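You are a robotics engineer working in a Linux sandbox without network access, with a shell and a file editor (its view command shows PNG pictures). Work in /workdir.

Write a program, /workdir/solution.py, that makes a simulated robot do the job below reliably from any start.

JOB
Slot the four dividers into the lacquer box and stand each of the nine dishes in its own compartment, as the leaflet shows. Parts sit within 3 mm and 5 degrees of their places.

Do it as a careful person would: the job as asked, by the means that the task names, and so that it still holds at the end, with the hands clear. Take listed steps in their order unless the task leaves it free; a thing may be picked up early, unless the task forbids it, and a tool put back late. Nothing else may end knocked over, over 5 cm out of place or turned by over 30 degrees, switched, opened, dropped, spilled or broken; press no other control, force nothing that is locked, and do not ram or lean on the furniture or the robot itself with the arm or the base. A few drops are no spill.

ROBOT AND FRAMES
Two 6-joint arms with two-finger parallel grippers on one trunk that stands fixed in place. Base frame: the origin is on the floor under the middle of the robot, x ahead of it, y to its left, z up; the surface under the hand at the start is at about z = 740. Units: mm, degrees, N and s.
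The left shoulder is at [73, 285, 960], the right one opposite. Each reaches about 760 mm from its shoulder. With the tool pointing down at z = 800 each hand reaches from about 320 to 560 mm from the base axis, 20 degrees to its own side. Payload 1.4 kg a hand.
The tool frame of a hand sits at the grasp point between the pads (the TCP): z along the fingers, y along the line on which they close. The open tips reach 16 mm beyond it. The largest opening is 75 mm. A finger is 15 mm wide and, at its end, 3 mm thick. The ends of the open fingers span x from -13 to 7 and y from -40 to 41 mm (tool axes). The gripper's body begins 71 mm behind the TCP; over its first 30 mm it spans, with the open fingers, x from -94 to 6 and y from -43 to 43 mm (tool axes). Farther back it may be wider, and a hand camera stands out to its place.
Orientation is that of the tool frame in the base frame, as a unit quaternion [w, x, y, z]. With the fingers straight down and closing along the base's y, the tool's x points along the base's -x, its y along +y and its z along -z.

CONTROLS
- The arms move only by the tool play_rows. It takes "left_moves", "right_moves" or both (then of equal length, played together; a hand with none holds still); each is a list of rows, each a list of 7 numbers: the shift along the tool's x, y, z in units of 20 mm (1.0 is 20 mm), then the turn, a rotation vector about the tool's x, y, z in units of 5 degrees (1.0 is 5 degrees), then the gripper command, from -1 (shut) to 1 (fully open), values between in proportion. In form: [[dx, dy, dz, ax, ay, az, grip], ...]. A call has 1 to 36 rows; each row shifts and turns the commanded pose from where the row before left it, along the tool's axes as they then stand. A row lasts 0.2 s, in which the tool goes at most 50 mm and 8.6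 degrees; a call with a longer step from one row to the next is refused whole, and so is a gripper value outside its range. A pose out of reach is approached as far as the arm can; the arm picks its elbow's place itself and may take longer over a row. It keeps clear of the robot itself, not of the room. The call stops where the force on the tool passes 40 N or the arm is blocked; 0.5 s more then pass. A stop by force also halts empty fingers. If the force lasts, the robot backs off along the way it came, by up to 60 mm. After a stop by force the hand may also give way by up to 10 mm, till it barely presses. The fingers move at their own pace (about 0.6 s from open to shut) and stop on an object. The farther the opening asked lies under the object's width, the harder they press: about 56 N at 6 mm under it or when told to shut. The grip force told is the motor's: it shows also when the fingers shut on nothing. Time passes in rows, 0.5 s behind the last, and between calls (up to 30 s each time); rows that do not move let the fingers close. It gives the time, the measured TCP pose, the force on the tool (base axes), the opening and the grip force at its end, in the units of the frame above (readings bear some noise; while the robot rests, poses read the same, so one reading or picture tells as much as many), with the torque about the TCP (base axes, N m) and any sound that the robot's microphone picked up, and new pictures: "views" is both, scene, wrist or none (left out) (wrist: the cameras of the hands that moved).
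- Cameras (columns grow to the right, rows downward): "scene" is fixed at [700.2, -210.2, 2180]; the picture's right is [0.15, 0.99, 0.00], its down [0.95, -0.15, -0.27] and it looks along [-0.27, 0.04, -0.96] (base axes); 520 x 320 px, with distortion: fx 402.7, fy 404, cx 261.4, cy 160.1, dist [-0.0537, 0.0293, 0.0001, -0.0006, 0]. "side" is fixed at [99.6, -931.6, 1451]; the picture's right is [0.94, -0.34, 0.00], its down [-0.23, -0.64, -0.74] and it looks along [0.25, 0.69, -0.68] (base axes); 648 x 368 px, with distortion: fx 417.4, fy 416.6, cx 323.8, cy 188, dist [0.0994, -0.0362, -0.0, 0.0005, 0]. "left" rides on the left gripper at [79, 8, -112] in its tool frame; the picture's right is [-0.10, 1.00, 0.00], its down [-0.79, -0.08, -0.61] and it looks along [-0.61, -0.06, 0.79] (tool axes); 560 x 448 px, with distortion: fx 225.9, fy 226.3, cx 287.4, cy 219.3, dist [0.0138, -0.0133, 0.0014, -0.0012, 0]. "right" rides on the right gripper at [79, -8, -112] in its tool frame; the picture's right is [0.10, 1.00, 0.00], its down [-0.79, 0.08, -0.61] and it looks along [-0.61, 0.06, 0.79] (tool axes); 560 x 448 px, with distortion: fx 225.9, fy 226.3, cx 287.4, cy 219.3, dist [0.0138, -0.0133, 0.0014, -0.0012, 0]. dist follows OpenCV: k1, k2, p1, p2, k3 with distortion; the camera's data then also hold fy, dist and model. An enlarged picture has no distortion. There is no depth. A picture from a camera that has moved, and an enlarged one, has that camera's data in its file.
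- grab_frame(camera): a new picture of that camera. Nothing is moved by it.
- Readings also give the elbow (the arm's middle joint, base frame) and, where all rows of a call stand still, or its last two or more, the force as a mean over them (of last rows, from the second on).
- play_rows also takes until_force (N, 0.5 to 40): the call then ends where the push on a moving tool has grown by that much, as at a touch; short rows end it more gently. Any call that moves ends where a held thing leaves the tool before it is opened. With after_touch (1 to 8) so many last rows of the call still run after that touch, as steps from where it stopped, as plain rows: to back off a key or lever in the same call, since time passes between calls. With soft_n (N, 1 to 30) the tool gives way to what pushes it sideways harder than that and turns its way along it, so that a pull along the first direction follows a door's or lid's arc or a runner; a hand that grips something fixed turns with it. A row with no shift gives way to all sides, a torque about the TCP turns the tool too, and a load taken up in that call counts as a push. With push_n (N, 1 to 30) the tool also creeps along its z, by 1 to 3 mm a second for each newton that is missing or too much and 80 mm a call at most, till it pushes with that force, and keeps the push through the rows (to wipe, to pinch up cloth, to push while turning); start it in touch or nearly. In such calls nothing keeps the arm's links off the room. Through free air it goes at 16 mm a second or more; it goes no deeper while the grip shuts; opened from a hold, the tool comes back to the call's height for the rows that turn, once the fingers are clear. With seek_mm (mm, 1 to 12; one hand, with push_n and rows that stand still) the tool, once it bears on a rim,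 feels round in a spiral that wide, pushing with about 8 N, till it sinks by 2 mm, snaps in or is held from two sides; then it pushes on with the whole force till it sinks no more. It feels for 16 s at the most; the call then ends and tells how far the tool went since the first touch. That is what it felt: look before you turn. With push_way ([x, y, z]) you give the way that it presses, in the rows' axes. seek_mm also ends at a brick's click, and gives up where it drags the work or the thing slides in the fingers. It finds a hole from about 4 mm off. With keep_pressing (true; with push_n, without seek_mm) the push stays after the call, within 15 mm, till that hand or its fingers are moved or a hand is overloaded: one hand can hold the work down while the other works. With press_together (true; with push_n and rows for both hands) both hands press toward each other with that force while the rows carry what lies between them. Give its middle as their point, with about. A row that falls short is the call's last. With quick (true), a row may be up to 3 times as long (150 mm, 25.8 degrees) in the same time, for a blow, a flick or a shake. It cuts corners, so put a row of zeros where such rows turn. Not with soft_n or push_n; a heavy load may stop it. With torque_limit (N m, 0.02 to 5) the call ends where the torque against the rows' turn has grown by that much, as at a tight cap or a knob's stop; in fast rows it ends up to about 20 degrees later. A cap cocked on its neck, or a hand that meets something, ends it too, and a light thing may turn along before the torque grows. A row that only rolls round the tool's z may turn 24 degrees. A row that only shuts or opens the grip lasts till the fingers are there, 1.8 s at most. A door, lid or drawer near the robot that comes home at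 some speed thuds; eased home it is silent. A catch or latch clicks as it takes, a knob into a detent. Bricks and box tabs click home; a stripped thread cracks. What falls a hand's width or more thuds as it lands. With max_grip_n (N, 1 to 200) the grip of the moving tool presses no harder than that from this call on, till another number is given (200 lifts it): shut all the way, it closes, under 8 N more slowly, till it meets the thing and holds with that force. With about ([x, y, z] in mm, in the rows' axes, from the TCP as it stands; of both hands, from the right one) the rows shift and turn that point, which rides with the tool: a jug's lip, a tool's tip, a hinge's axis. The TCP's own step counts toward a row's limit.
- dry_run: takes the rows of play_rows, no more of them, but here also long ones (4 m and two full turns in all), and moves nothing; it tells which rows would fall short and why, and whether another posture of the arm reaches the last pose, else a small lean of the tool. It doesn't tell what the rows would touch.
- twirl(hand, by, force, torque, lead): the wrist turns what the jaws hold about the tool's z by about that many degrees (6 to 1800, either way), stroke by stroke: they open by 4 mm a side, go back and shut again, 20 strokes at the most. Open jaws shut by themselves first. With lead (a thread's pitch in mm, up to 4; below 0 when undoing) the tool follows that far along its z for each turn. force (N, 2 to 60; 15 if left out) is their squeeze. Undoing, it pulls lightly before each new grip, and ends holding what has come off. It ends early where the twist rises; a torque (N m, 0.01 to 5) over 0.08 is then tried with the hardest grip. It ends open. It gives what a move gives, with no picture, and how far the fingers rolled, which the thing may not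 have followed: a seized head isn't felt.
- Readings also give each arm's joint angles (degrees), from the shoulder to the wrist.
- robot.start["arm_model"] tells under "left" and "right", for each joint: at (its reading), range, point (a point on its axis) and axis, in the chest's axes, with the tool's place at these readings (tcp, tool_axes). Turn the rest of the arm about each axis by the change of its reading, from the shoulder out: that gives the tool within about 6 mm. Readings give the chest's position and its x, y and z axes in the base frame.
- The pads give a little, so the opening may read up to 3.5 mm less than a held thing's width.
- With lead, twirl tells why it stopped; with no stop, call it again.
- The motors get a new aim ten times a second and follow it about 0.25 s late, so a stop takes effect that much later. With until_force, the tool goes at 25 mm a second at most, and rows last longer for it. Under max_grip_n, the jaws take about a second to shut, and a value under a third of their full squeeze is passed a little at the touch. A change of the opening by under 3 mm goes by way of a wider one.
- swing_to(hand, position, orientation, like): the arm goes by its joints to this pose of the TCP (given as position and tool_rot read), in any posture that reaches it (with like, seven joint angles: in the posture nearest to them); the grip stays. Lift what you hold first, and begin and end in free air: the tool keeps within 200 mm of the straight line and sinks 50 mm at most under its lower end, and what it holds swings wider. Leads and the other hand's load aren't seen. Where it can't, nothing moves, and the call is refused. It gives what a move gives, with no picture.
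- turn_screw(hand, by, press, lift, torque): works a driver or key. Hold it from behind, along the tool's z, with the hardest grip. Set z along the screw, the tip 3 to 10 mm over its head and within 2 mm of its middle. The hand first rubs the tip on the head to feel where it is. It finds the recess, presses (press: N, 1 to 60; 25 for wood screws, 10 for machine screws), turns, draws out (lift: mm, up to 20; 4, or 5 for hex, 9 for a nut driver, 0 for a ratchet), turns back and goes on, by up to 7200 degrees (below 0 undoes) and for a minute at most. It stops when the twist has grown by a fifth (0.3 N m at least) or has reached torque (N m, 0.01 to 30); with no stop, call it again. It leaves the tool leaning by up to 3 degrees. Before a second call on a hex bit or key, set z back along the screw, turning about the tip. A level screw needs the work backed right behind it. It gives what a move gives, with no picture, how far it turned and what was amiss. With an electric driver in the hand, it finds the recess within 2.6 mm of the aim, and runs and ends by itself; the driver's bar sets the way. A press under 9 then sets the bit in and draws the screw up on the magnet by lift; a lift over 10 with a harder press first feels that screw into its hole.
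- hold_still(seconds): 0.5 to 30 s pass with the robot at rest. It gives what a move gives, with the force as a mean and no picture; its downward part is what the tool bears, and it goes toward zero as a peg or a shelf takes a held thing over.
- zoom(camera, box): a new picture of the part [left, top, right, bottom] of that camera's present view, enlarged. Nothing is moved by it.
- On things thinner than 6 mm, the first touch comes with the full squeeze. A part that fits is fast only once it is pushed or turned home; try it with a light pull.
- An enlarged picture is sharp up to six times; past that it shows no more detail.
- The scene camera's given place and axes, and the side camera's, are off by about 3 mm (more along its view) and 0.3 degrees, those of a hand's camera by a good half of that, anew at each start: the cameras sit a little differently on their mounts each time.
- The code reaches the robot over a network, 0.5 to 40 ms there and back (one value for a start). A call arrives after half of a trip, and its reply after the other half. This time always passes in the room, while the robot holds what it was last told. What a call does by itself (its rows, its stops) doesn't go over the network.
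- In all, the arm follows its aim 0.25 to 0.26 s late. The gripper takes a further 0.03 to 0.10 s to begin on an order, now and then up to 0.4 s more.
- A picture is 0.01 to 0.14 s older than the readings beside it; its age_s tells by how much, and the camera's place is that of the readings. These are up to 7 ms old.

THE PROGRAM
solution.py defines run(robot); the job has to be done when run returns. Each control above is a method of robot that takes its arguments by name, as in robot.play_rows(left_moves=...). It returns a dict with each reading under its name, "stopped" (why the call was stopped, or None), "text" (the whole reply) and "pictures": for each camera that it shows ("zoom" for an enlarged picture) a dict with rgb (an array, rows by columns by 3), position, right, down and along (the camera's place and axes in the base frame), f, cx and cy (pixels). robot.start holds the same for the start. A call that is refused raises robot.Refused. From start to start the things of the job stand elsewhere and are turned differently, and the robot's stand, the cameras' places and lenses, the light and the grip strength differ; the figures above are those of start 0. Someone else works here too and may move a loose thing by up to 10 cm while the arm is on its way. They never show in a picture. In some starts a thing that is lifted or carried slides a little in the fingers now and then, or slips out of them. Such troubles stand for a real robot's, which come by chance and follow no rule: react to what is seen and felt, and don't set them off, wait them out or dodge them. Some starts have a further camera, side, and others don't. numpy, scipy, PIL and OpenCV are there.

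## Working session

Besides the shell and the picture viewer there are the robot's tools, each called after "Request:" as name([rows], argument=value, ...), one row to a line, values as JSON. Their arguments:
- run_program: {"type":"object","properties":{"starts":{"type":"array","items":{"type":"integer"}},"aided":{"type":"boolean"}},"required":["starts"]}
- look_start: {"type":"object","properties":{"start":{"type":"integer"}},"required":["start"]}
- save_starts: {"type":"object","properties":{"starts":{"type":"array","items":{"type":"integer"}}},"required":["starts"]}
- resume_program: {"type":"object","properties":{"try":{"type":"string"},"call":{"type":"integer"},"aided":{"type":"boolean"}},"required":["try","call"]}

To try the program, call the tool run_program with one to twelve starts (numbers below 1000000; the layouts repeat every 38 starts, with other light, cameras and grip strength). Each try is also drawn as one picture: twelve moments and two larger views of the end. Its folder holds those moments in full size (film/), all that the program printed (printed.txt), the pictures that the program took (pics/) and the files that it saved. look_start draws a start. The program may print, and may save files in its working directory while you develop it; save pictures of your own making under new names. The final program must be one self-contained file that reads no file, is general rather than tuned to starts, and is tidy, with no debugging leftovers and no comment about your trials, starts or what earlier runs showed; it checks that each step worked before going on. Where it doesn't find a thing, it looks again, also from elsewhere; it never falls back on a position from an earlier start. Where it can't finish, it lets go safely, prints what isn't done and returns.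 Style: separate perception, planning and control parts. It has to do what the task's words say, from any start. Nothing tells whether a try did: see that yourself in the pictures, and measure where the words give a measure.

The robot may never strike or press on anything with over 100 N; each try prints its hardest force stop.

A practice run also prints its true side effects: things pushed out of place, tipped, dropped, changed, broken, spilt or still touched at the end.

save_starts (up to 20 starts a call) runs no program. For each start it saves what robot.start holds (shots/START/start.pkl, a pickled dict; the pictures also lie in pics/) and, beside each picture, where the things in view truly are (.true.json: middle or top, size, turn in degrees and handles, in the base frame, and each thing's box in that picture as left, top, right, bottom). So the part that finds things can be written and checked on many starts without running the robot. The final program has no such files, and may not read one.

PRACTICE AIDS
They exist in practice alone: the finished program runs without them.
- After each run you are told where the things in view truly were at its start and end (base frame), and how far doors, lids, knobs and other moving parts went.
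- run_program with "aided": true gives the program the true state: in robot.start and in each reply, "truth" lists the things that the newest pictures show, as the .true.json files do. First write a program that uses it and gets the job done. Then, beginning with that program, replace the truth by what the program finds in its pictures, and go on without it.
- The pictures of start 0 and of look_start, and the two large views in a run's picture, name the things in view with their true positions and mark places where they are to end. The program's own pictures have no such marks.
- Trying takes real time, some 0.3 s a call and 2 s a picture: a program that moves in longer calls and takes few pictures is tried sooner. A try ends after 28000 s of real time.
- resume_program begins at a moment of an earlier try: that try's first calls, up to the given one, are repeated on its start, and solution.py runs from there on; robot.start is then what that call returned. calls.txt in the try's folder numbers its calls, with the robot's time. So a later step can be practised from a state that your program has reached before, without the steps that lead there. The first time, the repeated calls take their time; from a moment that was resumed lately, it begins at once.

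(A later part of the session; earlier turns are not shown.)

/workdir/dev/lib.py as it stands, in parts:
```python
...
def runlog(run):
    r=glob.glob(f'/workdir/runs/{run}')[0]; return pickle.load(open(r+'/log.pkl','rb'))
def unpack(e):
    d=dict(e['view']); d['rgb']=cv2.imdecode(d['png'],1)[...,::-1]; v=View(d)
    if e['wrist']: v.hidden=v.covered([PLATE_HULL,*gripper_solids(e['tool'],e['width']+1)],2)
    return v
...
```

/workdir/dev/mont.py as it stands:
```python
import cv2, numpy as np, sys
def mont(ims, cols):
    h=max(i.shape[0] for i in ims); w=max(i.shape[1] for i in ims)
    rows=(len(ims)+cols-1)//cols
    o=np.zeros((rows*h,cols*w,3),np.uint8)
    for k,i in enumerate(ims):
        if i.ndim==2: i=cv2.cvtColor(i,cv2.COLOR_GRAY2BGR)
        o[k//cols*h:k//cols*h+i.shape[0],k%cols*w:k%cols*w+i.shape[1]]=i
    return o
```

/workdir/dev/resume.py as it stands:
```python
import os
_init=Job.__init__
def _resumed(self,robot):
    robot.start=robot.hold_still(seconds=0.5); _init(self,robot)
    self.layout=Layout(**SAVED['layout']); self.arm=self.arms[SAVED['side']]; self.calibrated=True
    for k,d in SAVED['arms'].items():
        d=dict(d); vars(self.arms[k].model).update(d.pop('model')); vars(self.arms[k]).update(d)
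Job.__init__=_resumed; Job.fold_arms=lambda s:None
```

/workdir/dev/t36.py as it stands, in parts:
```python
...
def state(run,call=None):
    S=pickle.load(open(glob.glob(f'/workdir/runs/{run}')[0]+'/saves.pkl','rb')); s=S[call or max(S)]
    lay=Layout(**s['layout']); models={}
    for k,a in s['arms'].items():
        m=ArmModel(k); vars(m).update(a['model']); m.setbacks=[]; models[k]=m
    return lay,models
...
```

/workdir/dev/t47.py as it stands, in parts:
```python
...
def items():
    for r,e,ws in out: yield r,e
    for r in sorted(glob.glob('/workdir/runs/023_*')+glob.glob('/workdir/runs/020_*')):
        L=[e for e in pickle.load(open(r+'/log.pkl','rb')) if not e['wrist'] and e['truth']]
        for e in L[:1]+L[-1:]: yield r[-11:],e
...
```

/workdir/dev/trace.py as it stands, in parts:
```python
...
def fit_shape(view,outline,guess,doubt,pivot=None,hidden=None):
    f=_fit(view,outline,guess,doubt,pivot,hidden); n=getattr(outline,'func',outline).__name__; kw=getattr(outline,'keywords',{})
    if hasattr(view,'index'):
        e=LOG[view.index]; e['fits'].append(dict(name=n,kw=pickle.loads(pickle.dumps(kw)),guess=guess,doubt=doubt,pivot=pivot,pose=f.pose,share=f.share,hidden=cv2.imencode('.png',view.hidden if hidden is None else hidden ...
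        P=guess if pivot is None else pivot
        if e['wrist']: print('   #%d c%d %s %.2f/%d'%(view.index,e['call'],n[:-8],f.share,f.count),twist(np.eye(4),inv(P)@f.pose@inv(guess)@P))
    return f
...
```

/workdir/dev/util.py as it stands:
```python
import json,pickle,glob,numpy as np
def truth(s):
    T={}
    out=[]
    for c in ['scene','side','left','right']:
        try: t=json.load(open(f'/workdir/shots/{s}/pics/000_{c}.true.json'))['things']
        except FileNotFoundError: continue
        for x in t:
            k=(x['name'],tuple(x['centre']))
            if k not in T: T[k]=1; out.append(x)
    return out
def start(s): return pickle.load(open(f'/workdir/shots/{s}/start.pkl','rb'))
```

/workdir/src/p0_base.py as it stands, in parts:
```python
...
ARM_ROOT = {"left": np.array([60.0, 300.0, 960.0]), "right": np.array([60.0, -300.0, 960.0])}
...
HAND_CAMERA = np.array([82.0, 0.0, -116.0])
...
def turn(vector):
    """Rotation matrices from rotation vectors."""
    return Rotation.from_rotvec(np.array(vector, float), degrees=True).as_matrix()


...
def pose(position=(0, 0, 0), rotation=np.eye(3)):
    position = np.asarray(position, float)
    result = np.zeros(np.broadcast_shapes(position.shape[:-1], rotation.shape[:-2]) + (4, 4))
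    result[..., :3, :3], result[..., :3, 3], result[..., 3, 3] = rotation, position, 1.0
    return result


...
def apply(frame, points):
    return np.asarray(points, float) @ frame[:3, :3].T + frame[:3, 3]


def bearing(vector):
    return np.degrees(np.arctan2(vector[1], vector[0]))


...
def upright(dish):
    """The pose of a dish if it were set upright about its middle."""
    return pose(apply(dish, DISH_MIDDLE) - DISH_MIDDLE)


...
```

View /workdir/dev/a.png

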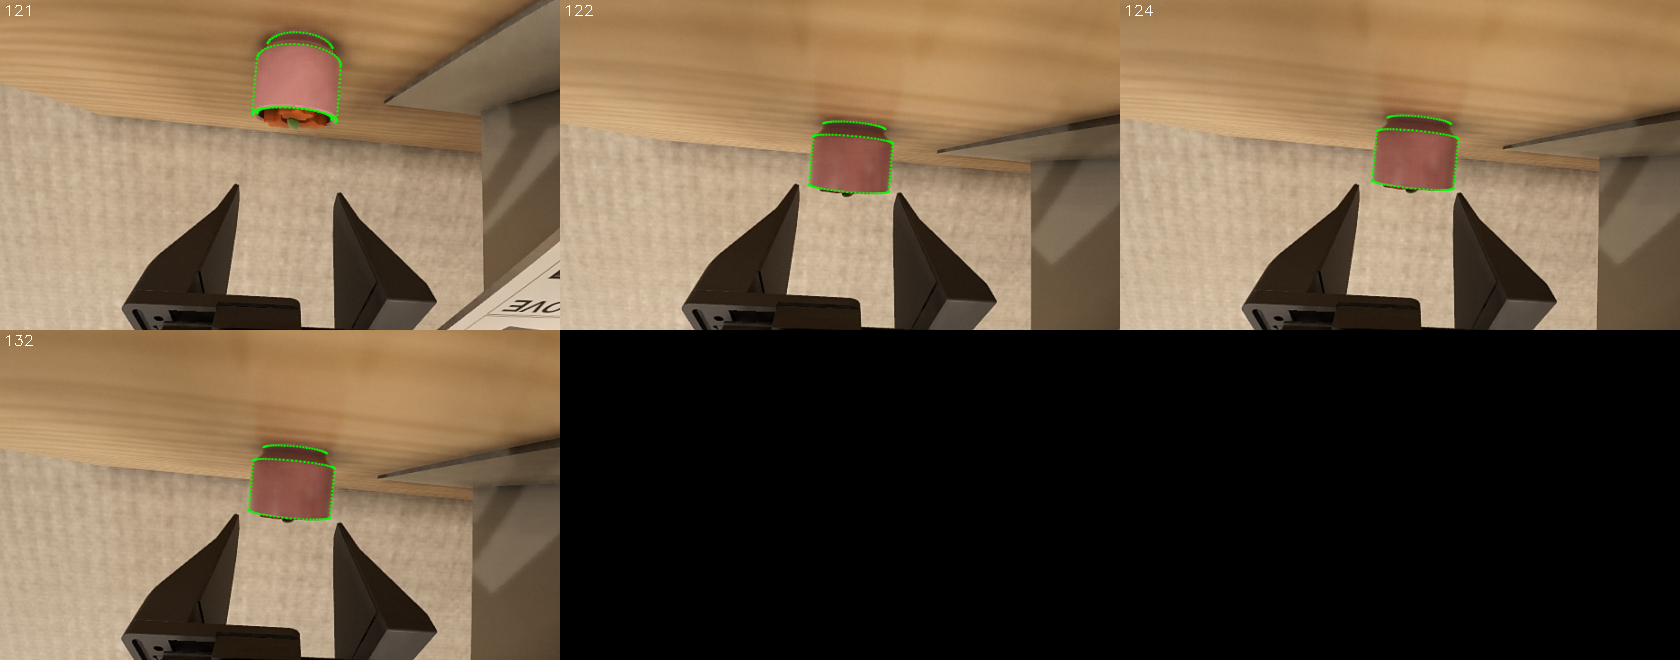

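View /workdir/runs/035_start120/film.png

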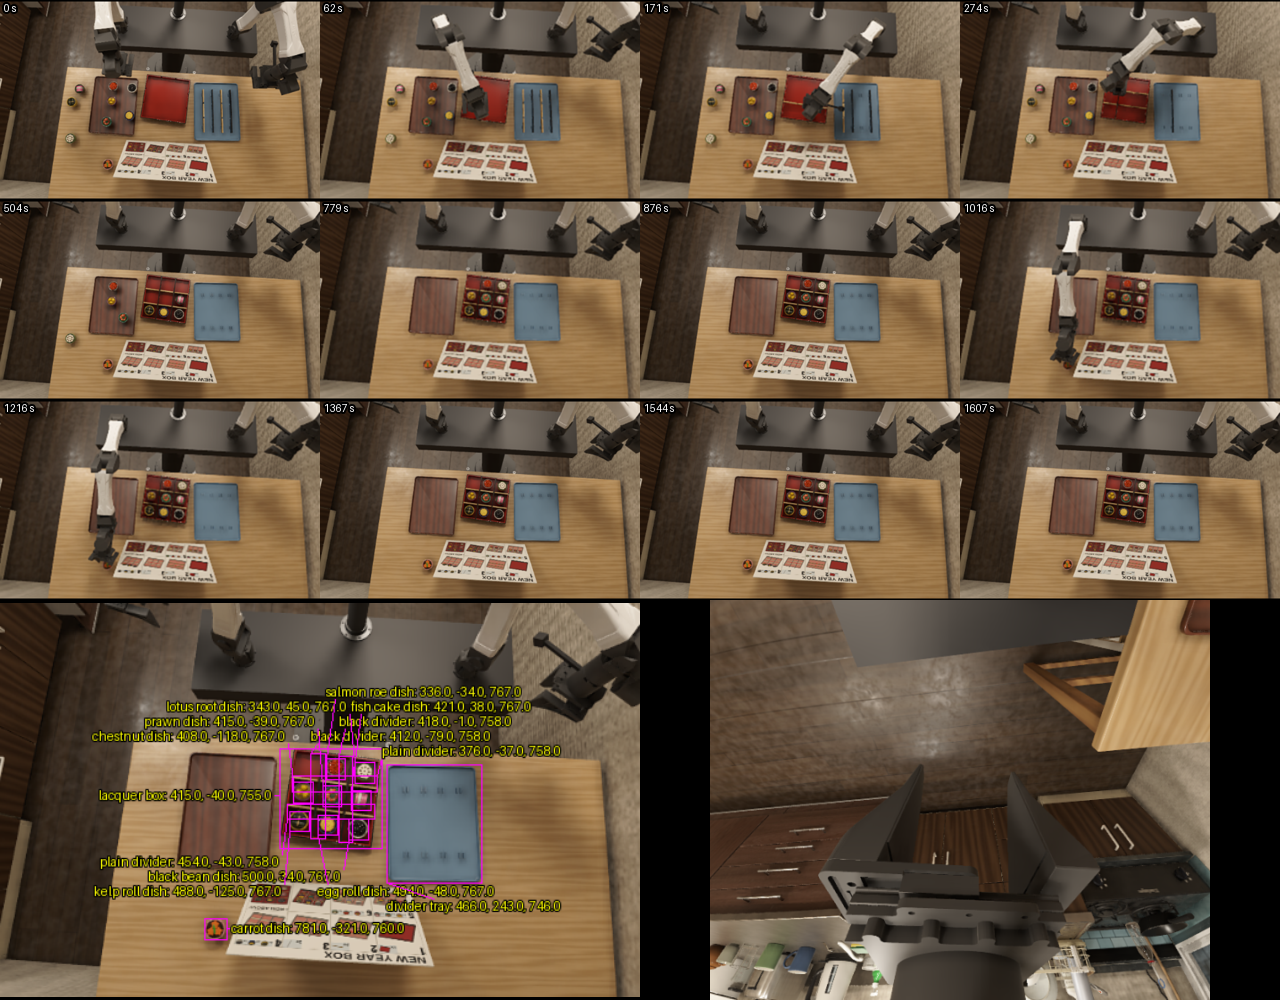

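```bash
cd /workdir/dev; cat t55.py; cat lib.py | head -60; cat t36.py | head -60
```

```text
from t36 import *
lay,models=state('034_start72',258); m=models['right']; L=runlog('034_start72')
S=pickle.load(open('/workdir/runs/034_start72/saves.pkl','rb'))[258]['arms']['right']; print(S['droop'])
for i in (78,79,80,88,89,91,92,93,141,142,143,144,145):
    if not L[i]['fits'] or not L[i]['wrist']: continue
    f=L[i]['fits'][-1]; v=unpack(L[i])
    if 'guess' not in f: continue
    fits=[fit_shape(v,dish_outline,pose(s)@f['guess'],(6,6,6,.3,.3,.3),f['pivot']) for s in ((0,0,0),(0,0,-6),(6,0,-6),(6,0,0))]; g=max(fits,key=lambda f:f.share); d=g.pose
    print(i,'%.2f'%g.share,apply(d,DISH_MIDDLE),L[i]['joints'],L[i]['tool'][:3,3],end=' ')
    d=upright(d); yaw=bearing(d[:3,3]-ARM_ROOT['right']-m.errors[6:9])
    for lean,h in ((64,33),(65,35)):
        S=np.arange(-10,20,.5); T=np.array([d@hand_pose(turn(Z*yaw)@(-s,0,h),yaw=yaw,lean=lean,pad=(3,0,16)) for s in S]); e=m.joints(T)[:,2]
        print(lean,S[np.argmax(e>24)],end=' ')
    print('pad',(turn(-Z*yaw)@(apply(L[i]['tool'],(3,0,16))-d[:3,3])))
import glob,sys,pickle,json,time
sys.path.insert(0,'/workdir/dev')
from mont import mont
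import util
for _f in sorted(glob.glob('/workdir/src/p*.py')): exec(compile(open(_f).read(),_f,'exec'))
np.set_printoptions(precision=2,suppress=True,linewidth=180)
def rpose(r,s):
    q=r[s+'_tool_rot']; return pose(r[s+'_position'],Rotation.from_quat(list(q[1:])+[q[0]]).as_matrix())
def draw(view,sets,mask=None,scale=1):
    im=np.ascontiguousarray(view.rgb[...,::-1].astype(np.uint8))
    if mask is not None: im[cv2.morphologyEx(mask,cv2.MORPH_GRADIENT,np.ones((2,2)))>0]=(255,0,255)
    im=cv2.resize(im,None,fx=scale,fy=scale,interpolation=cv2.INTER_CUBIC)
    for (fn,T),col in zip(sets,[(0,255,0),(255,255,0),(0,255,255),(255,0,0)]*9):
        p=view.project(apply(T,fn(apply(inv(T),view.pose[:3,3]))[:,0])); p=p[view.shows(p)]
        for u in (p+.5)*scale-.5: cv2.circle(im,tuple(np.round(u*8).astype(int)),4,col,-1,cv2.LINE_AA,3)
    return im
def load(f):
    d=json.load(open(f[:-4]+'.json')); d['rgb']=cv2.imread(f)[...,::-1]; return d
def truths(run):
    L=pickle.load(open(run+'/log.pkl','rb')); return L
def surveys():
    import os
    for r in sorted(glob.glob('/workdir/runs/010_*')+glob.glob('/workdir/runs/008_*')):
        s=int(r.split('start')[1]); f=f'/workdir/dev/cache/mosaic{s}.pkl'
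        if not os.path.exists(f):
            L=pickle.load(open(r+'/log.pkl','rb')); v=stitched(View(L['scene']),[View(t) for t in L['tiles']],3)
            os.makedirs('/workdir/dev/cache',exist_ok=True); pickle.dump(packed(v),open(f,'wb'))
        yield s,View(pickle.load(open(f,'rb'))),util.truth(s)
def packed(v):
    r,d,a,p=v.pose[:3].T
    return dict(rgb=v.rgb.clip(0,255).astype(np.uint8),position=p,right=r,down=d,along=a,f=v.focal[0],fy=v.focal[1],cx=v.centre[0],cy=v.centre[1],dist=v.distortion)
def runlog(run):
    r=glob.glob(f'/workdir/runs/{run}')[0]; return pickle.load(open(r+'/log.pkl','rb'))
def unpack(e):
    d=dict(e['view']); d['rgb']=cv2.imdecode(d['png'],1)[...,::-1]; v=View(d)
    if e['wrist']: v.hidden=v.covered([PLATE_HULL,*gripper_solids(e['tool'],e['width']+1)],2)
    return v
def shown(e,scale=1,marks=True):
    v=unpack(e); im=draw(v,[(partial(globals()[f['name']],**f['kw']),f['pose']) for f in e['fits'][-(3 if e['wrist'] else 40):] if f['name'] in globals() and marks],None,scale); return im
wrap=lambda a,p=360.:(a+p/2)%p-p/2
from lib import *
def state(run,call=None):
    S=pickle.load(open(glob.glob(f'/workdir/runs/{run}')[0]+'/saves.pkl','rb')); s=S[call or max(S)]
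    lay=Layout(**s['layout']); models={}
    for k,a in s['arms'].items():
        m=ArmModel(k); vars(m).update(a['model']); m.setbacks=[]; models[k]=m
    return lay,models
if __name__=='__main__':
    lay,models=state('023_start73',377)
    cell=lay.box@CELLS['carrot']; print(cell[:3,3],lay.dishes['carrot'][:3,3],lay.dishes['salmon roe'][:3,3],yaw_of(lay.box))
    for place in (cell,lay.dishes['carrot']):
      for s,m in models.items():
        c,st=dish_stations(m,lay,'carrot',place,DISH_GRASPS)
        print(s,[(round(np.degrees(np.arcsin(g.tool[0,2]))),g.firm,round(x,1),round(yaw_of(t.spin))) for g,x,t in zip(DISH_GRASPS,c,st) if t])
    for s,m in models.items():
      print(s)
      for lean in range(-25,16,5):
        T=np.array([pose(cell[:3,3])@hand_pose(26*Z,yaw,lean,pad=8*Z) for yaw in range(-120,121,15)])
        print(lean,' '.join('%4.0f/%-4.0f'%(a,min(b,99)) for a,b in zip(clearance(T,hand_balls(s,63),lay.solids(['carrot'])),np.maximum(strain(m,T),strain(m,pose(50*Z)@T)))))
```

```bash
cd /workdir/dev; cat > t70.py <<'E'
from t36 import *
run=sys.argv[1]; lo=int(sys.argv[2])
lay,models=state(run); m=models['right']; L=runlog(run); print(m.errors, m.least_elbow)
for i in sorted(k for k in (L if isinstance(L,dict) else range(len(L))) if isinstance(k,int) and k>=lo):
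    if not L[i]['fits'] or not L[i]['wrist']: continue
    f=L[i]['fits'][-1]; v=unpack(L[i])
    if 'guess' not in f or f['name']!='dish_outline': continue
    fits=[fit_shape(v,dish_outline,pose(s)@f['guess'],(6,6,6,.3,.3,.3),f['pivot']) for s in ((0,0,0),(0,0,-6),(6,0,-6),(6,0,0))]; g=max(fits,key=lambda f:f.share); d=g.pose
    T=L[i]['tool']; d=upright(d); yaw=bearing(d[:3,3]-ARM_ROOT['right']-m.errors[6:9])
    if np.linalg.norm(d[:2,3]-ARM_ROOT['right'][:2])<660: continue
    R=turn(-Z*yaw)
    print(i,'%.2f'%g.share,d[:3,3],L[i]['joints'][1:4],'lean %.1f'%np.degrees(np.arccos(-T[2,2])),'pad',R@(apply(T,(3,0,16))-d[:3,3]),'cam',R@(v.pose[:3,3]-d[:3,3]),R@(apply(T,HAND_CAMERA)-d[:3,3]))
E
python3 t70.py 035_start120 120; python3 - <<'E'
import sys; sys.path.insert(0,'/workdir/dev')
import util
t=util.truth(6)
print({k:v for k,v in t.items() if 'tray' in k} if isinstance(t,dict) else [x for x in t if 'tray' in str(x)])
E
```

```text
[ -0.01  -0.24   0.21  -3.42  -0.17  -1.8  -14.19   2.98  -2.11  -1.04   0.27  -0.51  -0.08   0.28   0.03] 24.0
120 0.90 [ 784.04 -316.39  742.68] [78.7  31.   11.29] lean 62.2 pad [-3.44  1.8  82.94] cam [-151.54  -10.88   75.75] [-156.98   -2.88   74.64]
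121 0.91 [ 786.27 -314.96  742.51] [79.84 30.63  8.71] lean 64.0 pad [-0.08  0.21 81.16] cam [-147.95  -11.56   69.29] [-153.3    -3.53   68.02]
122 0.98 [ 787.63 -315.43  740.62] [85.79 28.9   4.  ] lean 64.5 pad [ 0.57 -0.05 39.36] cam [-147.18  -11.94   26.21] [-152.53   -3.91   24.89]
123 0.94 [ 786.91 -316.67  738.21] [86.81 27.1   4.5 ] lean 64.8 pad [ 2.93 -0.11 41.45] cam [-144.76  -11.97   27.58] [-150.1    -3.94   26.24]
124 0.97 [ 789.57 -314.24  739.11] [88.58 23.39  6.09] lean 65.1 pad [ 2.98 -2.21 42.12] cam [-144.79  -11.92   27.38] [-150.     -3.81   26.  ]
128 0.87 [ 785.34 -314.69  742.01] [79.18 31.5   8.72] lean 64.1 pad [-1.39 -2.8  83.84] cam [-149.01   11.44   71.55] [-152.88   20.29   70.32]
129 0.89 [ 786.06 -315.81  741.8 ] [80.09 30.61  8.82] lean 63.7 pad [-0.7   1.87 78.48] cam [-148.62  -10.19   67.49] [-154.     -2.17   66.25]
130 0.94 [ 788.42 -314.48  740.08] [87.04 26.42  4.61] lean 65.1 pad [ 2.78 -0.83 41.75] cam [-144.92  -11.44   27.02] [-150.18   -3.37   25.64]
131 0.94 [ 787.2  -312.9   734.87] [88.3 24.5  6. ] lean 64.4 pad [ 2.86 -1.79 41.29] cam [-145.1   -11.3    28.46] [-150.32   -3.19   27.16]
132 0.94 [ 788.26 -312.88  739.96] [86.26 28.07  3.59] lean 65.3 pad [ 2.46 -0.02 42.26] cam [-145.15  -11.27   27.15] [-150.45   -3.22   25.75]
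136 0.88 [ 787.46 -313.79  742.98] [81.11 27.51 11.41] lean 63.5 pad [-2.72 -3.48 80.84] cam [-150.46   10.85   70.18] [-154.34   19.7    68.97]
137 0.86 [ 788.33 -313.43  742.36] [82.11 27.31 11.12] lean 63.0 pad [-4.66 -0.72 71.54] cam [-152.5    13.54   62.16] [-156.38   22.39   60.98]
138 0.89 [ 787.26 -315.62  742.16] [79.68 30.59  8.59] lean 64.3 pad [-0.26  3.56 84.32] cam [-148.02   -8.69   71.61] [-153.4    -0.67   70.32]
139 0.96 [ 793.72 -313.35  739.87] [87.9 24.2  7.2] lean 63.9 pad [-4.61 -1.65 39.39] cam [-152.55  -12.91   27.83] [-157.88   -4.86   26.57]
140 0.93 [ 794.56 -313.2   747.3 ] [86.51 26.7   4.19] lean 65.8 pad [-1.66  0.57 40.44] cam [-149.01  -12.18   23.99] [-154.38   -4.19   22.57]
144 0.92 [ 787.83 -313.25  742.09] [80.66 29.38  9.99] lean 63.5 pad [-4.05 -3.34 77.54] cam [-151.8    10.89   66.89] [-155.68   19.73   65.67]
145 0.89 [ 790.32 -312.97  741.02] [84.53 21.6  14.19] lean 63.3 pad [-3.73 -1.57 77.19] cam [-151.47   13.22   67.2 ] [-155.33   22.08   65.99]
146 0.86 [ 790.89 -314.    742.26] [81.22 26.01 11.21] lean 65.1 pad [-1.63  0.51 93.1 ] cam [-148.96   15.39   78.24] [-152.76   24.25   76.89]
147 0.89 [ 791.36 -314.83  737.13] [88.52 23.51  7.51] lean 64.0 pad [-3.84  2.5  39.53] cam [-151.61   15.53   27.64] [-155.55   24.34   26.38]
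148 0.94 [ 795.19 -314.68  742.92] [89.02 22.01  7.6 ] lean 64.9 pad [-4.69  1.06 39.31] cam [-152.14   15.19   24.98] [-155.99   24.03   23.65]
149 0.93 [ 792.63 -313.94  733.44] [88.43 23.92  7.41] lean 63.8 pad [-5.83  2.16 41.54] cam [-153.62   15.39   30.18] [-157.56   24.21   28.97]
153 0.86 [ 788.01 -318.18  743.31] [81.81 26.81 11.29] lean 64.0 pad [-3.82 -0.9  78.66] cam [-147.14  -39.17   66.73] [-153.85  -32.23   65.48]
154 0.87 [ 788.43 -316.34  744.97] [79.55 30.98  8.4 ] lean 64.3 pad [-1.88 -2.16 80.7 ] cam [-149.73  -13.44   68.15] [-155.05   -5.39   66.88]
155 0.97 [ 790.39 -316.57  740.22] [87.47 25.48  6.09] lean 64.1 pad [-1.33 -0.07 38.22] cam [-149.2   -11.63   26.  ] [-154.53   -3.59   24.71]
156 0.97 [ 794.08 -316.76  741.72] [89.38 21.49  7.71] lean 64.6 pad [-2.23  0.69 38.74] cam [-149.94  -11.46   25.31] [-155.3    -3.45   23.98]
157 0.96 [ 793.44 -317.5   742.07] [87.48 25.38  5.29] lean 65.0 pad [-2.01 -0.47 40.01] cam [-149.69  -11.64   25.5 ] [-154.99   -3.59   24.13]
161 0.86 [ 786.01 -315.46  743.07] [79.5 30.5  9.8] lean 63.8 pad [-2.64 -1.2  82.85] cam [-150.32   13.32   71.55] [-154.18   22.17   70.31]
162 0.90 [ 790.57 -314.83  740.97] [86.01 28.4   4.1 ] lean 65.0 pad [-2.77 -0.92 40.74] cam [-150.23   12.94   26.2 ] [-154.09   21.77   24.83]
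163 0.93 [ 789.66 -315.23  738.02] [89.03 22.43  7.62] lean 64.4 pad [-0.43  1.12 40.46] cam [-148.15   13.53   27.46] [-152.12   22.33   26.17]
164 0.93 [ 794.9  -314.13  739.61] [88.74 23.02  7.31] lean 64.5 pad [-6.06 -0.07 38.99] cam [-153.56   14.61   25.8 ] [-157.39   23.47   24.51]
168 0.92 [ 787.17 -317.52  741.43] [80.23 29.02 10.61] lean 64.0 pad [-4.04  0.28 85.03] cam [-147.51  -37.39   73.15] [-154.2   -30.43   71.87]
169 0.93 [ 788.37 -315.46  738.71] [83.28 25.39 12.2 ] lean 62.7 pad [-4.61 -2.33 71.93] cam [-152.51   11.81   63.44] [-156.41   20.65   62.29]
170 0.89 [ 789.28 -317.26  741.66] [81.83 25.61 12.09] lean 64.3 pad [-3.36  1.89 86.68] cam [-146.79  -35.71   74.02] [-153.47  -28.75   72.7 ]
171 0.92 [ 789.88 -315.48  741.61] [81.42 27.22 10.82] lean 63.7 pad [-2.45 -2.32 81.81] cam [-150.39  -13.92   70.61] [-155.74   -5.88   69.41]
172 0.96 [ 788.05 -315.03  740.77] [85.2 30.1  3. ] lean 64.9 pad [ 0.4  -0.16 40.69] cam [-147.2   -12.77   26.54] [-152.58   -4.77   25.18]
173 0.96 [ 790.66 -315.95  739.81] [87.88 24.68  6.38] lean 64.3 pad [-1.01  0.73 38.88] cam [-148.7   -12.56   26.35] [-154.13   -4.58   25.07]
174 0.97 [ 791.16 -316.05  739.44] [86.81 27.01  3.91] lean 65.5 pad [ 0.51 -0.83 43.13] cam [-146.98  -12.99   27.52] [-152.32   -4.97   26.11]
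178 0.89 [ 788.72 -319.66  742.23] [80.52 28.21 10.7 ] lean 64.5 pad [-4.11  0.02 86.81] cam [-147.38  -38.09   73.8 ] [-154.07  -31.15   72.47]
179 0.94 [ 790.26 -319.41  742.69] [82.91 24.8  12.89] lean 63.3 pad [-6.93 -0.38 75.72] cam [-150.37  -38.69   65.55] [-157.1   -31.76   64.37]
180 0.86 [ 789.42 -317.35  740.68] [80.6  27.51 11.  ] lean 64.4 pad [-2.47 -2.64 90.98] cam [-150.09   10.96   78.02] [-153.99   19.79   76.76]
181 0.95 [ 789.23 -315.93  735.51] [88.49 23.89  7.29] lean 63.9 pad [-2.45 -1.09 39.53] cam [-150.11   13.36   27.87] [-153.96   22.2    26.58]
182 0.93 [ 795.11 -315.01  739.96] [88.51 23.51  6.41] lean 65.1 pad [-4.84 -0.67 40.96] cam [-152.22   13.67   26.16] [-156.05   22.52   24.79]
186 0.90 [ 786.29 -319.05  742.59] [79.9  29.39 10.38] lean 64.2 pad [-3.11  1.54 85.95] cam [-146.39  -36.7    73.49] [-153.1   -29.76   72.21]
187 0.92 [ 786.87 -318.58  741.53] [80.36 29.28 10.5 ] lean 63.8 pad [-4.69 -0.37 81.76] cam [-148.12  -38.38   70.46] [-154.83  -31.43   69.22]
188 0.96 [ 788.59 -317.03  733.76] [88.72 23.62  7.61] lean 63.9 pad [-3.51 -1.38 39.99] cam [-147.18  -38.35   28.25] [-153.84  -31.35   27.03]
192 0.94 [ 785.78 -316.58  741.42] [77.89 33.9   7.41] lean 64.3 pad [-3.18 -2.54 86.15] cam [-150.78   11.48   73.36] [-154.66   20.32   72.1 ]
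193 0.29 [ 796.56 -312.27  751.73] [88.78 14.89 13.29] lean 66.7 pad [-0.19 -7.5  70.24] cam [-146.69   10.72   51.46] [-150.25   19.66   50.  ]
[{'name': 'serving tray', 'centre': [465.0, -325.0, 746.0], 'size': [250.0, 320.0, 12.0], 'yaw': -90.0, 'tilt': 0, 'foot_top_z': [740.0, 752.0], 'box': [165, 142, 262, 249]}, {'name': 'divider tray', 'centre': [466.0, 243.0, 746.0], 'size': [250.0, 320.0, 13.0], 'yaw': -88.0, 'tilt': 0, 'foot_top_z': [740.0, 753.0], 'box': [298, 85, 395, 175]}]
```

```bash
cd /workdir/dev; cat far.py; cat build.py; cat ed.py; grep -l "firm 0" ../runs/03[2-5]*/printed.txt | while read f; do echo $f $(grep -E "PLAN.*lean (5[0-9]|6[0-9]) .*firm 0" $f | awk '{print $6}' | tr '\n' ' ' | cut -c1-60); done
```

```text
def _run(robot):
    J=Job(robot); J.fold_arms(); J.survey(); J.calibrate(); L=J.layout; arm=J.use('right'); m=arm.model
    name='black bean'
    for _ in range(4):
        try:
            L=J.layout; mv=plan_dish({'right':m},L,name); mv.stopover=pose((620,-530,740)); J.fetch_dish(name,mv); J.deliver_dish(name); dish=L.dishes[name]; break
        except Trouble: J.back_off(); J.survey()
    for lean,h,short,force in ((68,35,-2,30),(70,37,-2,30),(70,34,-2,30),(70,39,-2,30),(70,37,2,30),(70,37,4,30),(68,35,4,30),(66,33,6,30),(68,35,6,30),(66,33,8,30),(56,26,9,30),(56,26,12,30)):
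        g=Grasp(hand_pose((-short,0,h),lean=lean,pad=(3,0,16)),0,False); L.dishes[name]=dish
        (st,)=dish_stations(m,L,name,raised(dish,25),[g])[1]
        focus, slack = pose(8 * Z, g.tool[:3, :3].T), (1, 2, 1.5, 1.2, 2, 3)
        def sight(doubt=2):
            nonlocal dish
            dish=J.sight_dish(arm.look(),name,dish,(doubt,doubt/2,doubt/2,.6,.6,.6)); return upright(dish)@st.spin@g.tool
        arm.opening=63; J.travel_to(pose(st.way)@upright(dish)@st.spin@g.tool); goal=sight(6)
        arm.settle(pose(0.6*st.way)@goal,focus,(5,2,7,2,3,3)); arm.settle(goal,focus,slack); goal=arm.align(sight,focus,slack)
        tr=lambda:{t['name']:t for t in STATE['truth']}.get(name+' dish',{}).get('centre')
        t0=tr(); miss=(arm.miss(goal,focus)[:5],arm.force,round((arm.tool@arm.mount-dish)[2,3],1))
        arm.grip(0,max_grip_n=force); W=[arm.width]; v=arm.look()
        try:
            back=(upright(dish)@st.spin)[:3,0]*-4*[1,1,0]
            arm.step(pose(back)@arm.tool,pace=.25); W.append(arm.width)
            for _ in range(2): W.append(robot.hold_still(seconds=1)['right_gripper_width'])
        except Trouble: pass
        arm.grip(63); arm.step(pose(st.way)@goal); arm.look(); t1=tr()
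        print('RESULT #%d'%v.index,lean,h,short,force,miss,W,t0,t1)
        dish=pose(np.array(t1)-t0)@upright(dish)
import glob,sys,pickle,base64
def part(a):
    if '@' in a:
        run,call=a.split('@'); d=pickle.load(open(f'/workdir/runs/{run}/saves.pkl','rb'))[int(call)]
        return "import base64\nSAVED=pickle.loads(base64.b64decode(%r))\n"%base64.b64encode(pickle.dumps(d))+open('/workdir/dev/resume.py').read()
    return open('/workdir/dev/'+a+'.py').read()
parts=[open(f).read() for f in sorted(glob.glob('/workdir/src/p*.py'))]+[part(a) for a in sys.argv[1:]]
open('/workdir/solution.py','w').write('\n\n\n'.join(p.strip('\n') for p in parts)+'\n')
compile(open('/workdir/solution.py').read(),'solution.py','exec')
def sub(f,a,b,n=1):
    f='/workdir/'+f if '/' in f else __import__('glob').glob('/workdir/src/'+f+'*.py')[0]
    s=open(f).read(); assert s.count(a)>=1,(f,a)
    assert n==0 or s.count(a)==n,(f,a,s.count(a))
    open(f,'w').write(s.replace(a,b))
def between(f,a,b,new):
    f='/workdir/'+f if '/' in f else __import__('glob').glob('/workdir/src/'+f+'*.py')[0]
    s=open(f).read(); i=s.index(a); j=len(s) if b is None else s.index(b,i+1); open(f,'w').write(s[:i]+new+s[j:])
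../runs/034_start104/printed.txt 64 64
../runs/034_start72/printed.txt 64 64 65 65 65 65 64 64 64 64 65 65 64 64 64 64 65 65 65 65
../runs/034_start83/printed.txt 59 62 62 62
../runs/034_start88/printed.txt 64 64
../runs/035_start116/printed.txt 56 56
../runs/035_start120/printed.txt 62 62 64 64 62 64 64 64 64 64 64 64 64 64 64 64 64 64 64 64
../runs/035_start121/printed.txt 59 62
../runs/035_start123/printed.txt 56 56
../runs/035_start124/printed.txt 56 56
```

```bash
cd /workdir/dev; cat trace.py
```

```text
import pickle, sys, traceback
wrap=lambda a,p=360.:(a+p/2)%p-p/2
np.set_printoptions(precision=2,suppress=True,linewidth=200)
LOG=[]; STATE={'truth':[],'calls':0}
def packed(v):
    r,d,a,p=v.pose[:3].T
    return dict(png=cv2.imencode('.jpg',v.rgb.clip(0,255).astype(np.uint8)[...,::-1],[cv2.IMWRITE_JPEG_QUALITY,98,cv2.IMWRITE_JPEG_SAMPLING_FACTOR,cv2.IMWRITE_JPEG_SAMPLING_FACTOR_444])[1],position=p,right=r,down=d,along=a,f=v.focal[0],fy=v.focal[1],cx=v.centre[0],cy=v.centre[1],dist=v.distortion)
class Spy:
    def __init__(s,r): s.r=r; s.start=r.start; s.Refused=r.Refused
    def __getattr__(s,n):
        def f(**k):
            STATE['calls']+=1
            r=getattr(s.r,n)(**k)
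            if n in('grab_frame','zoom'): STATE['truth']=r.get('truth',[])
            odd={a:b for a,b in r.items() if 'sound' in a or 'hear' in a or 'micro' in a}
            if odd or r.get('stopped'): print('   !!',STATE['calls'],odd,r.get('stopped'))
            return r
        return f
def wrapm(cls,name,before=None,after=None):
    g=getattr(cls,name,None)
    if g is None: return
    def f(self,*a,**k):
        if before: before(self,*a,**k)
        r=g(self,*a,**k)
        if after: after(self,r,*a,**k)
        return r
    setattr(cls,name,f)
def _view(self,v,*a,**k):
    J=STATE['job']; A=self if isinstance(self,Arm) else J.arm; v.index=len(LOG)
    LOG.append(dict(view=packed(v),wrist=isinstance(self,Arm),side=A.side,tool=A.tool,joints=A.joints,width=A.width,truth=STATE['truth'],held=J.load and J.load.pose,fits=[],call=STATE['calls'],filled=list(J.layout.filled),dishes=dict(J.layout.dishes),box=J.layout.box,racked=list(J.layout.racked),leaflet=J.layout.leaflet,errors={s:m.errors for s,m in J.models.items()}))
wrapm(Arm,'look',after=_view); wrapm(Arm,'look_closer',after=_view); wrapm(Job,'table_view',after=_view); wrapm(Job,'box_view',after=_view)
_fit=fit_shape
def fit_shape(view,outline,guess,doubt,pivot=None,hidden=None):
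    f=_fit(view,outline,guess,doubt,pivot,hidden); n=getattr(outline,'func',outline).__name__; kw=getattr(outline,'keywords',{})
    if hasattr(view,'index'):
        e=LOG[view.index]; e['fits'].append(dict(name=n,kw=pickle.loads(pickle.dumps(kw)),guess=guess,doubt=doubt,pivot=pivot,pose=f.pose,share=f.share,hidden=cv2.imencode('.png',view.hidden if hidden is None else hidden)[1] if e['wrist'] else None))
        P=guess if pivot is None else pivot
        if e['wrist']: print('   #%d c%d %s %.2f/%d'%(view.index,e['call'],n[:-8],f.share,f.count),twist(np.eye(4),inv(P)@f.pose@inv(guess)@P))
    return f
_stray=fit_stray_dish
def fit_stray_dish(view,name,point,floor):
    i=view.index; del view.index; r=_stray(view,name,point,floor); view.index=i
    T={t['name']:t for t in STATE['truth']}.get(name+' dish',{})
    print(' STRAY #%d'%i,name,point,None if r is None else (apply(r,20*Z),round(tilt_of(r)),r[:3,2]),T.get('centre'),T.get('tilt'))
    if r is not None: LOG[i]['fits'].append(dict(name='dish_outline',kw={},pose=r,share=1))
    return r
def _st0(self,*a,**k): STATE['q']=self.joints
def _st1(self,r,goal,focus=np.eye(4),*a,**k): print('      step',self.joints-STATE['q'],'miss',self.miss(goal,focus),'F',self.force.round())
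wrapm(Arm,'step',_st0,_st1)
wrapm(Arm,'grip',after=lambda s,r,o,*a,**k:print('   grip',o,'->',s.width))
wrapm(Job,'calibrate',after=lambda s,r:[print('CAL',m.side,len(m.sightings),m.errors) for m in s.models.values()])
wrapm(Arm,'feel_along',_st0,lambda s,r,goals,focus,*a:_st1(s,r,goals[-1],focus))
def _mv(m): return m and 'spin %d '%tilt_of(m.pick.spin)+'%s lean %d cost %.1f firm %d yaw %d at %s via %s'%(m.side,round(np.degrees(np.arcsin(m.grasp.tool[0,2]))),m.cost,m.grasp.firm,yaw_of(m.pick.spin),apply(m.grasp.tool,8*Z),None if m.stopover is None else m.stopover[:3,3])
def wrapf(name,after):
    g=globals()[name]
    def f(*a,**k):
        r=g(*a,**k); after(r,*a,**k); return r
    globals()[name]=f
wrapf('plan_bar',lambda r,*a:print(' PLAN',_mv(r))); wrapf('plan_dish',lambda r,*a:print(' PLAN',_mv(r)))
wrapm(Job,'put_aside',before=lambda s:print('PUT_ASIDE'))
for _n in ('fetch_bar','fetch_dish','deliver_bar','deliver_dish','inspect_bar','search_dish','search_bar','examine'):
    wrapm(Job,_n,before=lambda s,k,*a,_n=_n:print(_n.upper(),k,'c%d'%STATE['calls']))
wrapm(Job,'insert_bar',after=lambda s,r,*a:print(' INSERTED',r))
def _off(L,n): o=inv(L.box@CELLS[n])@L.dishes[n]; return '%s %s %.1f'%(n,o[:3,3],tilt_of(o))
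def _true(n):
    T={t['name']:t for t in STATE['truth']}
    if n+' dish' not in T or 'lacquer box' not in T: return ''
    b=T['lacquer box']; return 'true %s'%(apply(inv(level_pose(b['centre'],wrap(b['yaw'],90))@CELLS[n]),T[n+' dish']['centre'])[:2])
wrapm(Job,'deliver_dish',after=lambda s,r,n:print(' STOOD',_off(s.layout,n),_true(n)))
wrapm(Job,'survey',after=lambda s,r:print('SURVEY #%d c%d box'%(len(LOG)-1,STATE['calls']),s.layout.box[:2,3],'%.1f'%yaw_of(s.layout.box),'bars',len(s.layout.racked),'+',len(s.layout.filled),'dishes',len(s.layout.dishes),'placed',len(s.layout.placed),'leaflet',s.layout.leaflet is not None,*['|'+n[:4]+str((inv(s.layout.box@CELLS[n])@d)[:2,3].round(1)) for n,d in s.layout.dishes.items() if s.layout.in_box(d[:3,3])]))
def _save(s,*a):
    import copy
    STATE.setdefault('saves',{})[STATE['calls']]=copy.deepcopy(dict(layout=vars(s.layout),side=s.arm.side,arms={k:dict({a:b for a,b in vars(A).items() if a not in('robot','model')},model=vars(A.model)) for k,A in s.arms.items()}))
wrapm(Job,'fetch_bar',before=_save); wrapm(Job,'fetch_dish',before=_save)
wrapm(Job,'__init__',before=lambda s,*a:STATE.update(job=s))
wrapm(Trouble,'__init__',before=lambda s,*a:print('TROUBLE c%d'%STATE['calls'],a[0][:100],STATE['job'].arm.tool[:3,3].round(),STATE['job'].arm.width))
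_run=run
def run(robot):
    try: _run(Spy(robot))
    except Exception: traceback.print_exc(file=sys.stdout)
    pickle.dump(LOG,open('log.pkl','wb'))
    pickle.dump(STATE.get('saves'),open('saves.pkl','wb'))
    print(' '*3000)
```

```bash
cd /workdir/dev; grep -l RESULT ../runs/*/printed.txt; grep -h RESULT ../runs/*/printed.txt | cut -c1-200 | tail -40
```

```text
../runs/029_start72/printed.txt
../runs/030_start73/printed.txt
../runs/032_start72/printed.txt
../runs/033_start72/printed.txt
RESULT 8 8 [-1.62  2.08  7.24] [46.8, 19.8, 0.0, 0.0, 0.0] [539.0, -550.0, 760.0] [543.0, -549.0, 760.0]
RESULT 8 3 [-2.45  5.02  6.36] [46.6, 17.2, 0.0, 0.0, 0.0] [543.0, -549.0, 760.0] [553.0, -551.0, 760.0]
RESULT 12 3 [-0.19 -0.98  2.06] [0.0, 0.0, 0.0, 0.0, 0.0] [553.0, -551.0, 760.0] [566.0, -559.0, 760.0]
RESULT 12 8 [0.05 0.05 1.71] [41.2, 6.6, 0.0, 0.0, 0.0] [566.0, -559.0, 760.0] [573.0, -564.0, 760.0]
RESULT 12 1.5 [-0.87 -1.21 -0.68] [47.4, 14.4, 0.0, 0.0, 0.0] [573.0, -564.0, 760.0] [581.0, -570.0, 760.0]
RESULT 16 3 [-0.21  1.08  0.96] [47.2, 17.2, 0.0, 0.0, 0.0] [581.0, -570.0, 760.0] [586.0, -570.0, 760.0]
RESULT #18 56 26 0 30 [-0.43 -1.13  0.07] [50.0, 50.0, 50.0, 50.0] [674.0, -316.0, 760.0] [669.0, -317.0, 760.0]
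RESULT #23 56 26 3 30 [-0.07  0.73 -0.48] [50.0, 50.0, 50.0, 50.0] [669.0, -317.0, 760.0] [665.0, -316.0, 760.0]
RESULT #28 56 26 6 30 [-0.82  0.27  0.32] [49.7, 49.7, 49.7, 49.7] [665.0, -316.0, 760.0] [661.0, -316.0, 760.0]
RESULT #33 56 26 6 8 [ 0.34 -0.49  1.49] [50.8, 50.4, 50.4, 50.4] [661.0, -316.0, 760.0] [660.0, -316.0, 760.0]
RESULT #38 56 26 9 8 [-0.21 -0.03  0.11] [50.4, 50.0, 50.0, 50.0] [660.0, -316.0, 760.0] [656.0, -316.0, 760.0]
RESULT #44 64 32 -2 30 [-1.48 -0.97  0.11] [49.7, 49.7, 49.7, 49.7] [656.0, -316.0, 760.0] [651.0, -316.0, 760.0]
RESULT #49 64 32 1 30 [0.3  1.22 1.2 ] [49.7, 49.7, 49.7, 49.7] [651.0, -316.0, 760.0] [647.0, -315.0, 760.0]
RESULT #55 64 32 4 30 [-2.33 -1.63  0.62] [49.7, 49.7, 49.7, 49.7] [647.0, -315.0, 760.0] [642.0, -316.0, 760.0]
RESULT #61 64 32 4 8 [0.79 0.27 3.95] [50.0, 50.0, 50.0, 50.0] [642.0, -316.0, 760.0] [638.0, -316.0, 760.0]
RESULT #66 64 35 -2 30 [-0.32 -0.02  0.68] [49.7, 49.7, 49.7, 49.7] [638.0, -316.0, 760.0] [634.0, -316.0, 760.0]
RESULT #71 64 35 1 30 [ 0.62 -0.06  1.39] [49.7, 49.7, 49.7, 49.7] [634.0, -316.0, 760.0] [631.0, -316.0, 760.0]
RESULT #75 64 37 -4 30 [-0.81 -0.92  0.69] [49.7, 49.7, 49.7, 49.7] [631.0, -316.0, 760.0] [628.0, -316.0, 760.0]
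RESULT #24 56 26 -4 30 [-0.31  0.24  0.41] [49.8, 49.8, 49.8, 49.8] [624.0, -530.0, 760.0] [621.0, -529.0, 760.0]
RESULT #28 56 26 0 30 [-0.96 -1.26  0.04] [50.0, 50.0, 50.0, 50.0] [621.0, -529.0, 760.0] [618.0, -529.0, 760.0]
RESULT #32 56 26 3 30 [-0.43 -0.82  0.78] [49.8, 49.8, 49.8, 49.8] [618.0, -529.0, 760.0] [614.0, -528.0, 760.0]
RESULT #36 64 32 -5 30 [-0.84 -0.63  0.8 ] [49.8, 49.8, 49.8, 49.8] [614.0, -528.0, 760.0] [610.0, -527.0, 760.0]
RESULT #40 64 32 -2 30 [-0.48  0.92  0.56] [49.6, 49.6, 49.6, 49.6] [610.0, -527.0, 760.0] [607.0, -525.0, 760.0]
RESULT #44 64 35 -5 30 [0.69 0.1  1.16] [49.8, 49.8, 49.8, 49.8] [607.0, -525.0, 760.0] [604.0, -524.0, 760.0]
RESULT #50 64 32 1 30 [0.09 0.82 0.27] [49.6, 49.6, 49.6, 49.6] [604.0, -524.0, 760.0] [600.0, -522.0, 760.0]
RESULT #54 64 35 1 30 [-0.22 -1.02  0.69] [49.8, 49.8, 49.8, 49.8] [600.0, -522.0, 760.0] [596.0, -521.0, 760.0]
RESULT #59 56 26 6 30 [0.92 1.47 0.43] [49.8, 49.8, 49.8, 49.8] [596.0, -521.0, 760.0] [594.0, -519.0, 760.0]
RESULT #65 64 32 4 30 [-0.03  0.29  0.3 ] [49.6, 49.6, 49.6, 49.6] [594.0, -519.0, 760.0] [591.0, -516.0, 760.0]
RESULT #26 68 35 -2 30 (array([ 1.17, -0.27,  8.83, -0.07, -1.13]), array([-1.7,  0. ,  6.6]), np.float64(20.1)) [29.2, 0.0, 0.0, 0.0] [626.0, -528.0, 760.0] [626.0, -528.0, 760.0]
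RESULT #32 70 37 -2 30 (array([ 2.72,  0.13, 10.57,  0.18, -0.48]), array([-2. ,  0.5,  5.1]), np.float64(20.3)) [37.6, 0.0, 0.0, 0.0] [626.0, -528.0, 760.0] [626.0, -528.0, 760.0]
RESULT #38 70 34 -2 30 (array([ 3.81, -0.51, 15.17, -0.04, -1.18]), array([-4.7,  1.1,  6.6]), np.float64(20.3)) [37.6, 0.0, 0.0, 0.0] [626.0, -528.0, 760.0] [626.0, -528.0, 760.0]
RESULT #44 70 39 -2 30 (array([ 0.96, -0.21,  9.41,  0.14, -0.82]), array([-1.7,  0.3,  6.1]), np.float64(20.3)) [38.2, 0.8, 0.8, 0.8] [626.0, -528.0, 760.0] [626.0, -528.0, 760.0]
RESULT #50 70 37 2 30 (array([ 2.3 , -1.44, 11.76, -0.01, -0.82]), array([-3.7,  2.3,  6.5]), np.float64(20.7)) [38.8, 0.0, 0.0, 0.0] [626.0, -528.0, 760.0] [626.0, -528.0, 760.0]
RESULT #56 70 37 4 30 (array([ 1.97,  0.22, 12.72,  0.02, -1.23]), array([-1.9,  0.2,  8.2]), np.float64(20.7)) [38.4, 0.0, 0.0, 0.0] [626.0, -528.0, 760.0] [626.0, -528.0, 760.0]
RESULT #62 68 35 4 30 (array([ 0.58, -0.38,  7.25, -0.11, -0.62]), array([-2.6,  1.2,  3.8]), np.float64(19.7)) [32.8, 0.0, 0.0, 0.0] [626.0, -528.0, 760.0] [626.0, -529.0, 760.0]
RESULT #68 66 33 6 30 (array([ 1.09, -1.03,  5.22,  0.1 , -1.17]), array([-0.5,  1.2,  0.7]), np.float64(19.4)) [38.4, 0.0, 0.0, 0.0] [626.0, -529.0, 760.0] [643.0, -535.0, 760.0]
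RESULT #74 68 35 6 30 (array([ 1.51,  0.46,  9.39, -0.01, -1.33]), array([-1.4,  0.8,  3.8]), np.float64(20.1)) [38.2, 0.0, 0.0, 0.0] [643.0, -535.0, 760.0] [643.0, -535.0, 760.0]
RESULT #80 66 33 8 30 (array([ 0.82, -1.58,  5.44, -0.08, -1.19]), array([-0.1, -0.3,  2.3]), np.float64(19.5)) [37.8, 0.0, 0.0, 0.0] [643.0, -535.0, 760.0] [660.0, -541.0, 760.0]
RESULT #85 56 26 9 30 (array([-0.62,  1.3 ,  1.3 , -0.1 ,  0.19]), array([ 5.1, -1.4, -2. ]), np.float64(37.2)) [47.6, 47.6, 47.6, 47.6] [660.0, -541.0, 760.0] [658.0, -539.0, 760.0]
RESULT #89 56 26 12 30 (array([-0.1 , -1.58,  0.6 ,  0.07,  0.77]), array([-0.7,  0.4, -1. ]), np.float64(37.9)) [32.4, 0.0, 0.0, 0.0] [658.0, -539.0, 760.0] [673.0, -545.0, 760.0]
```

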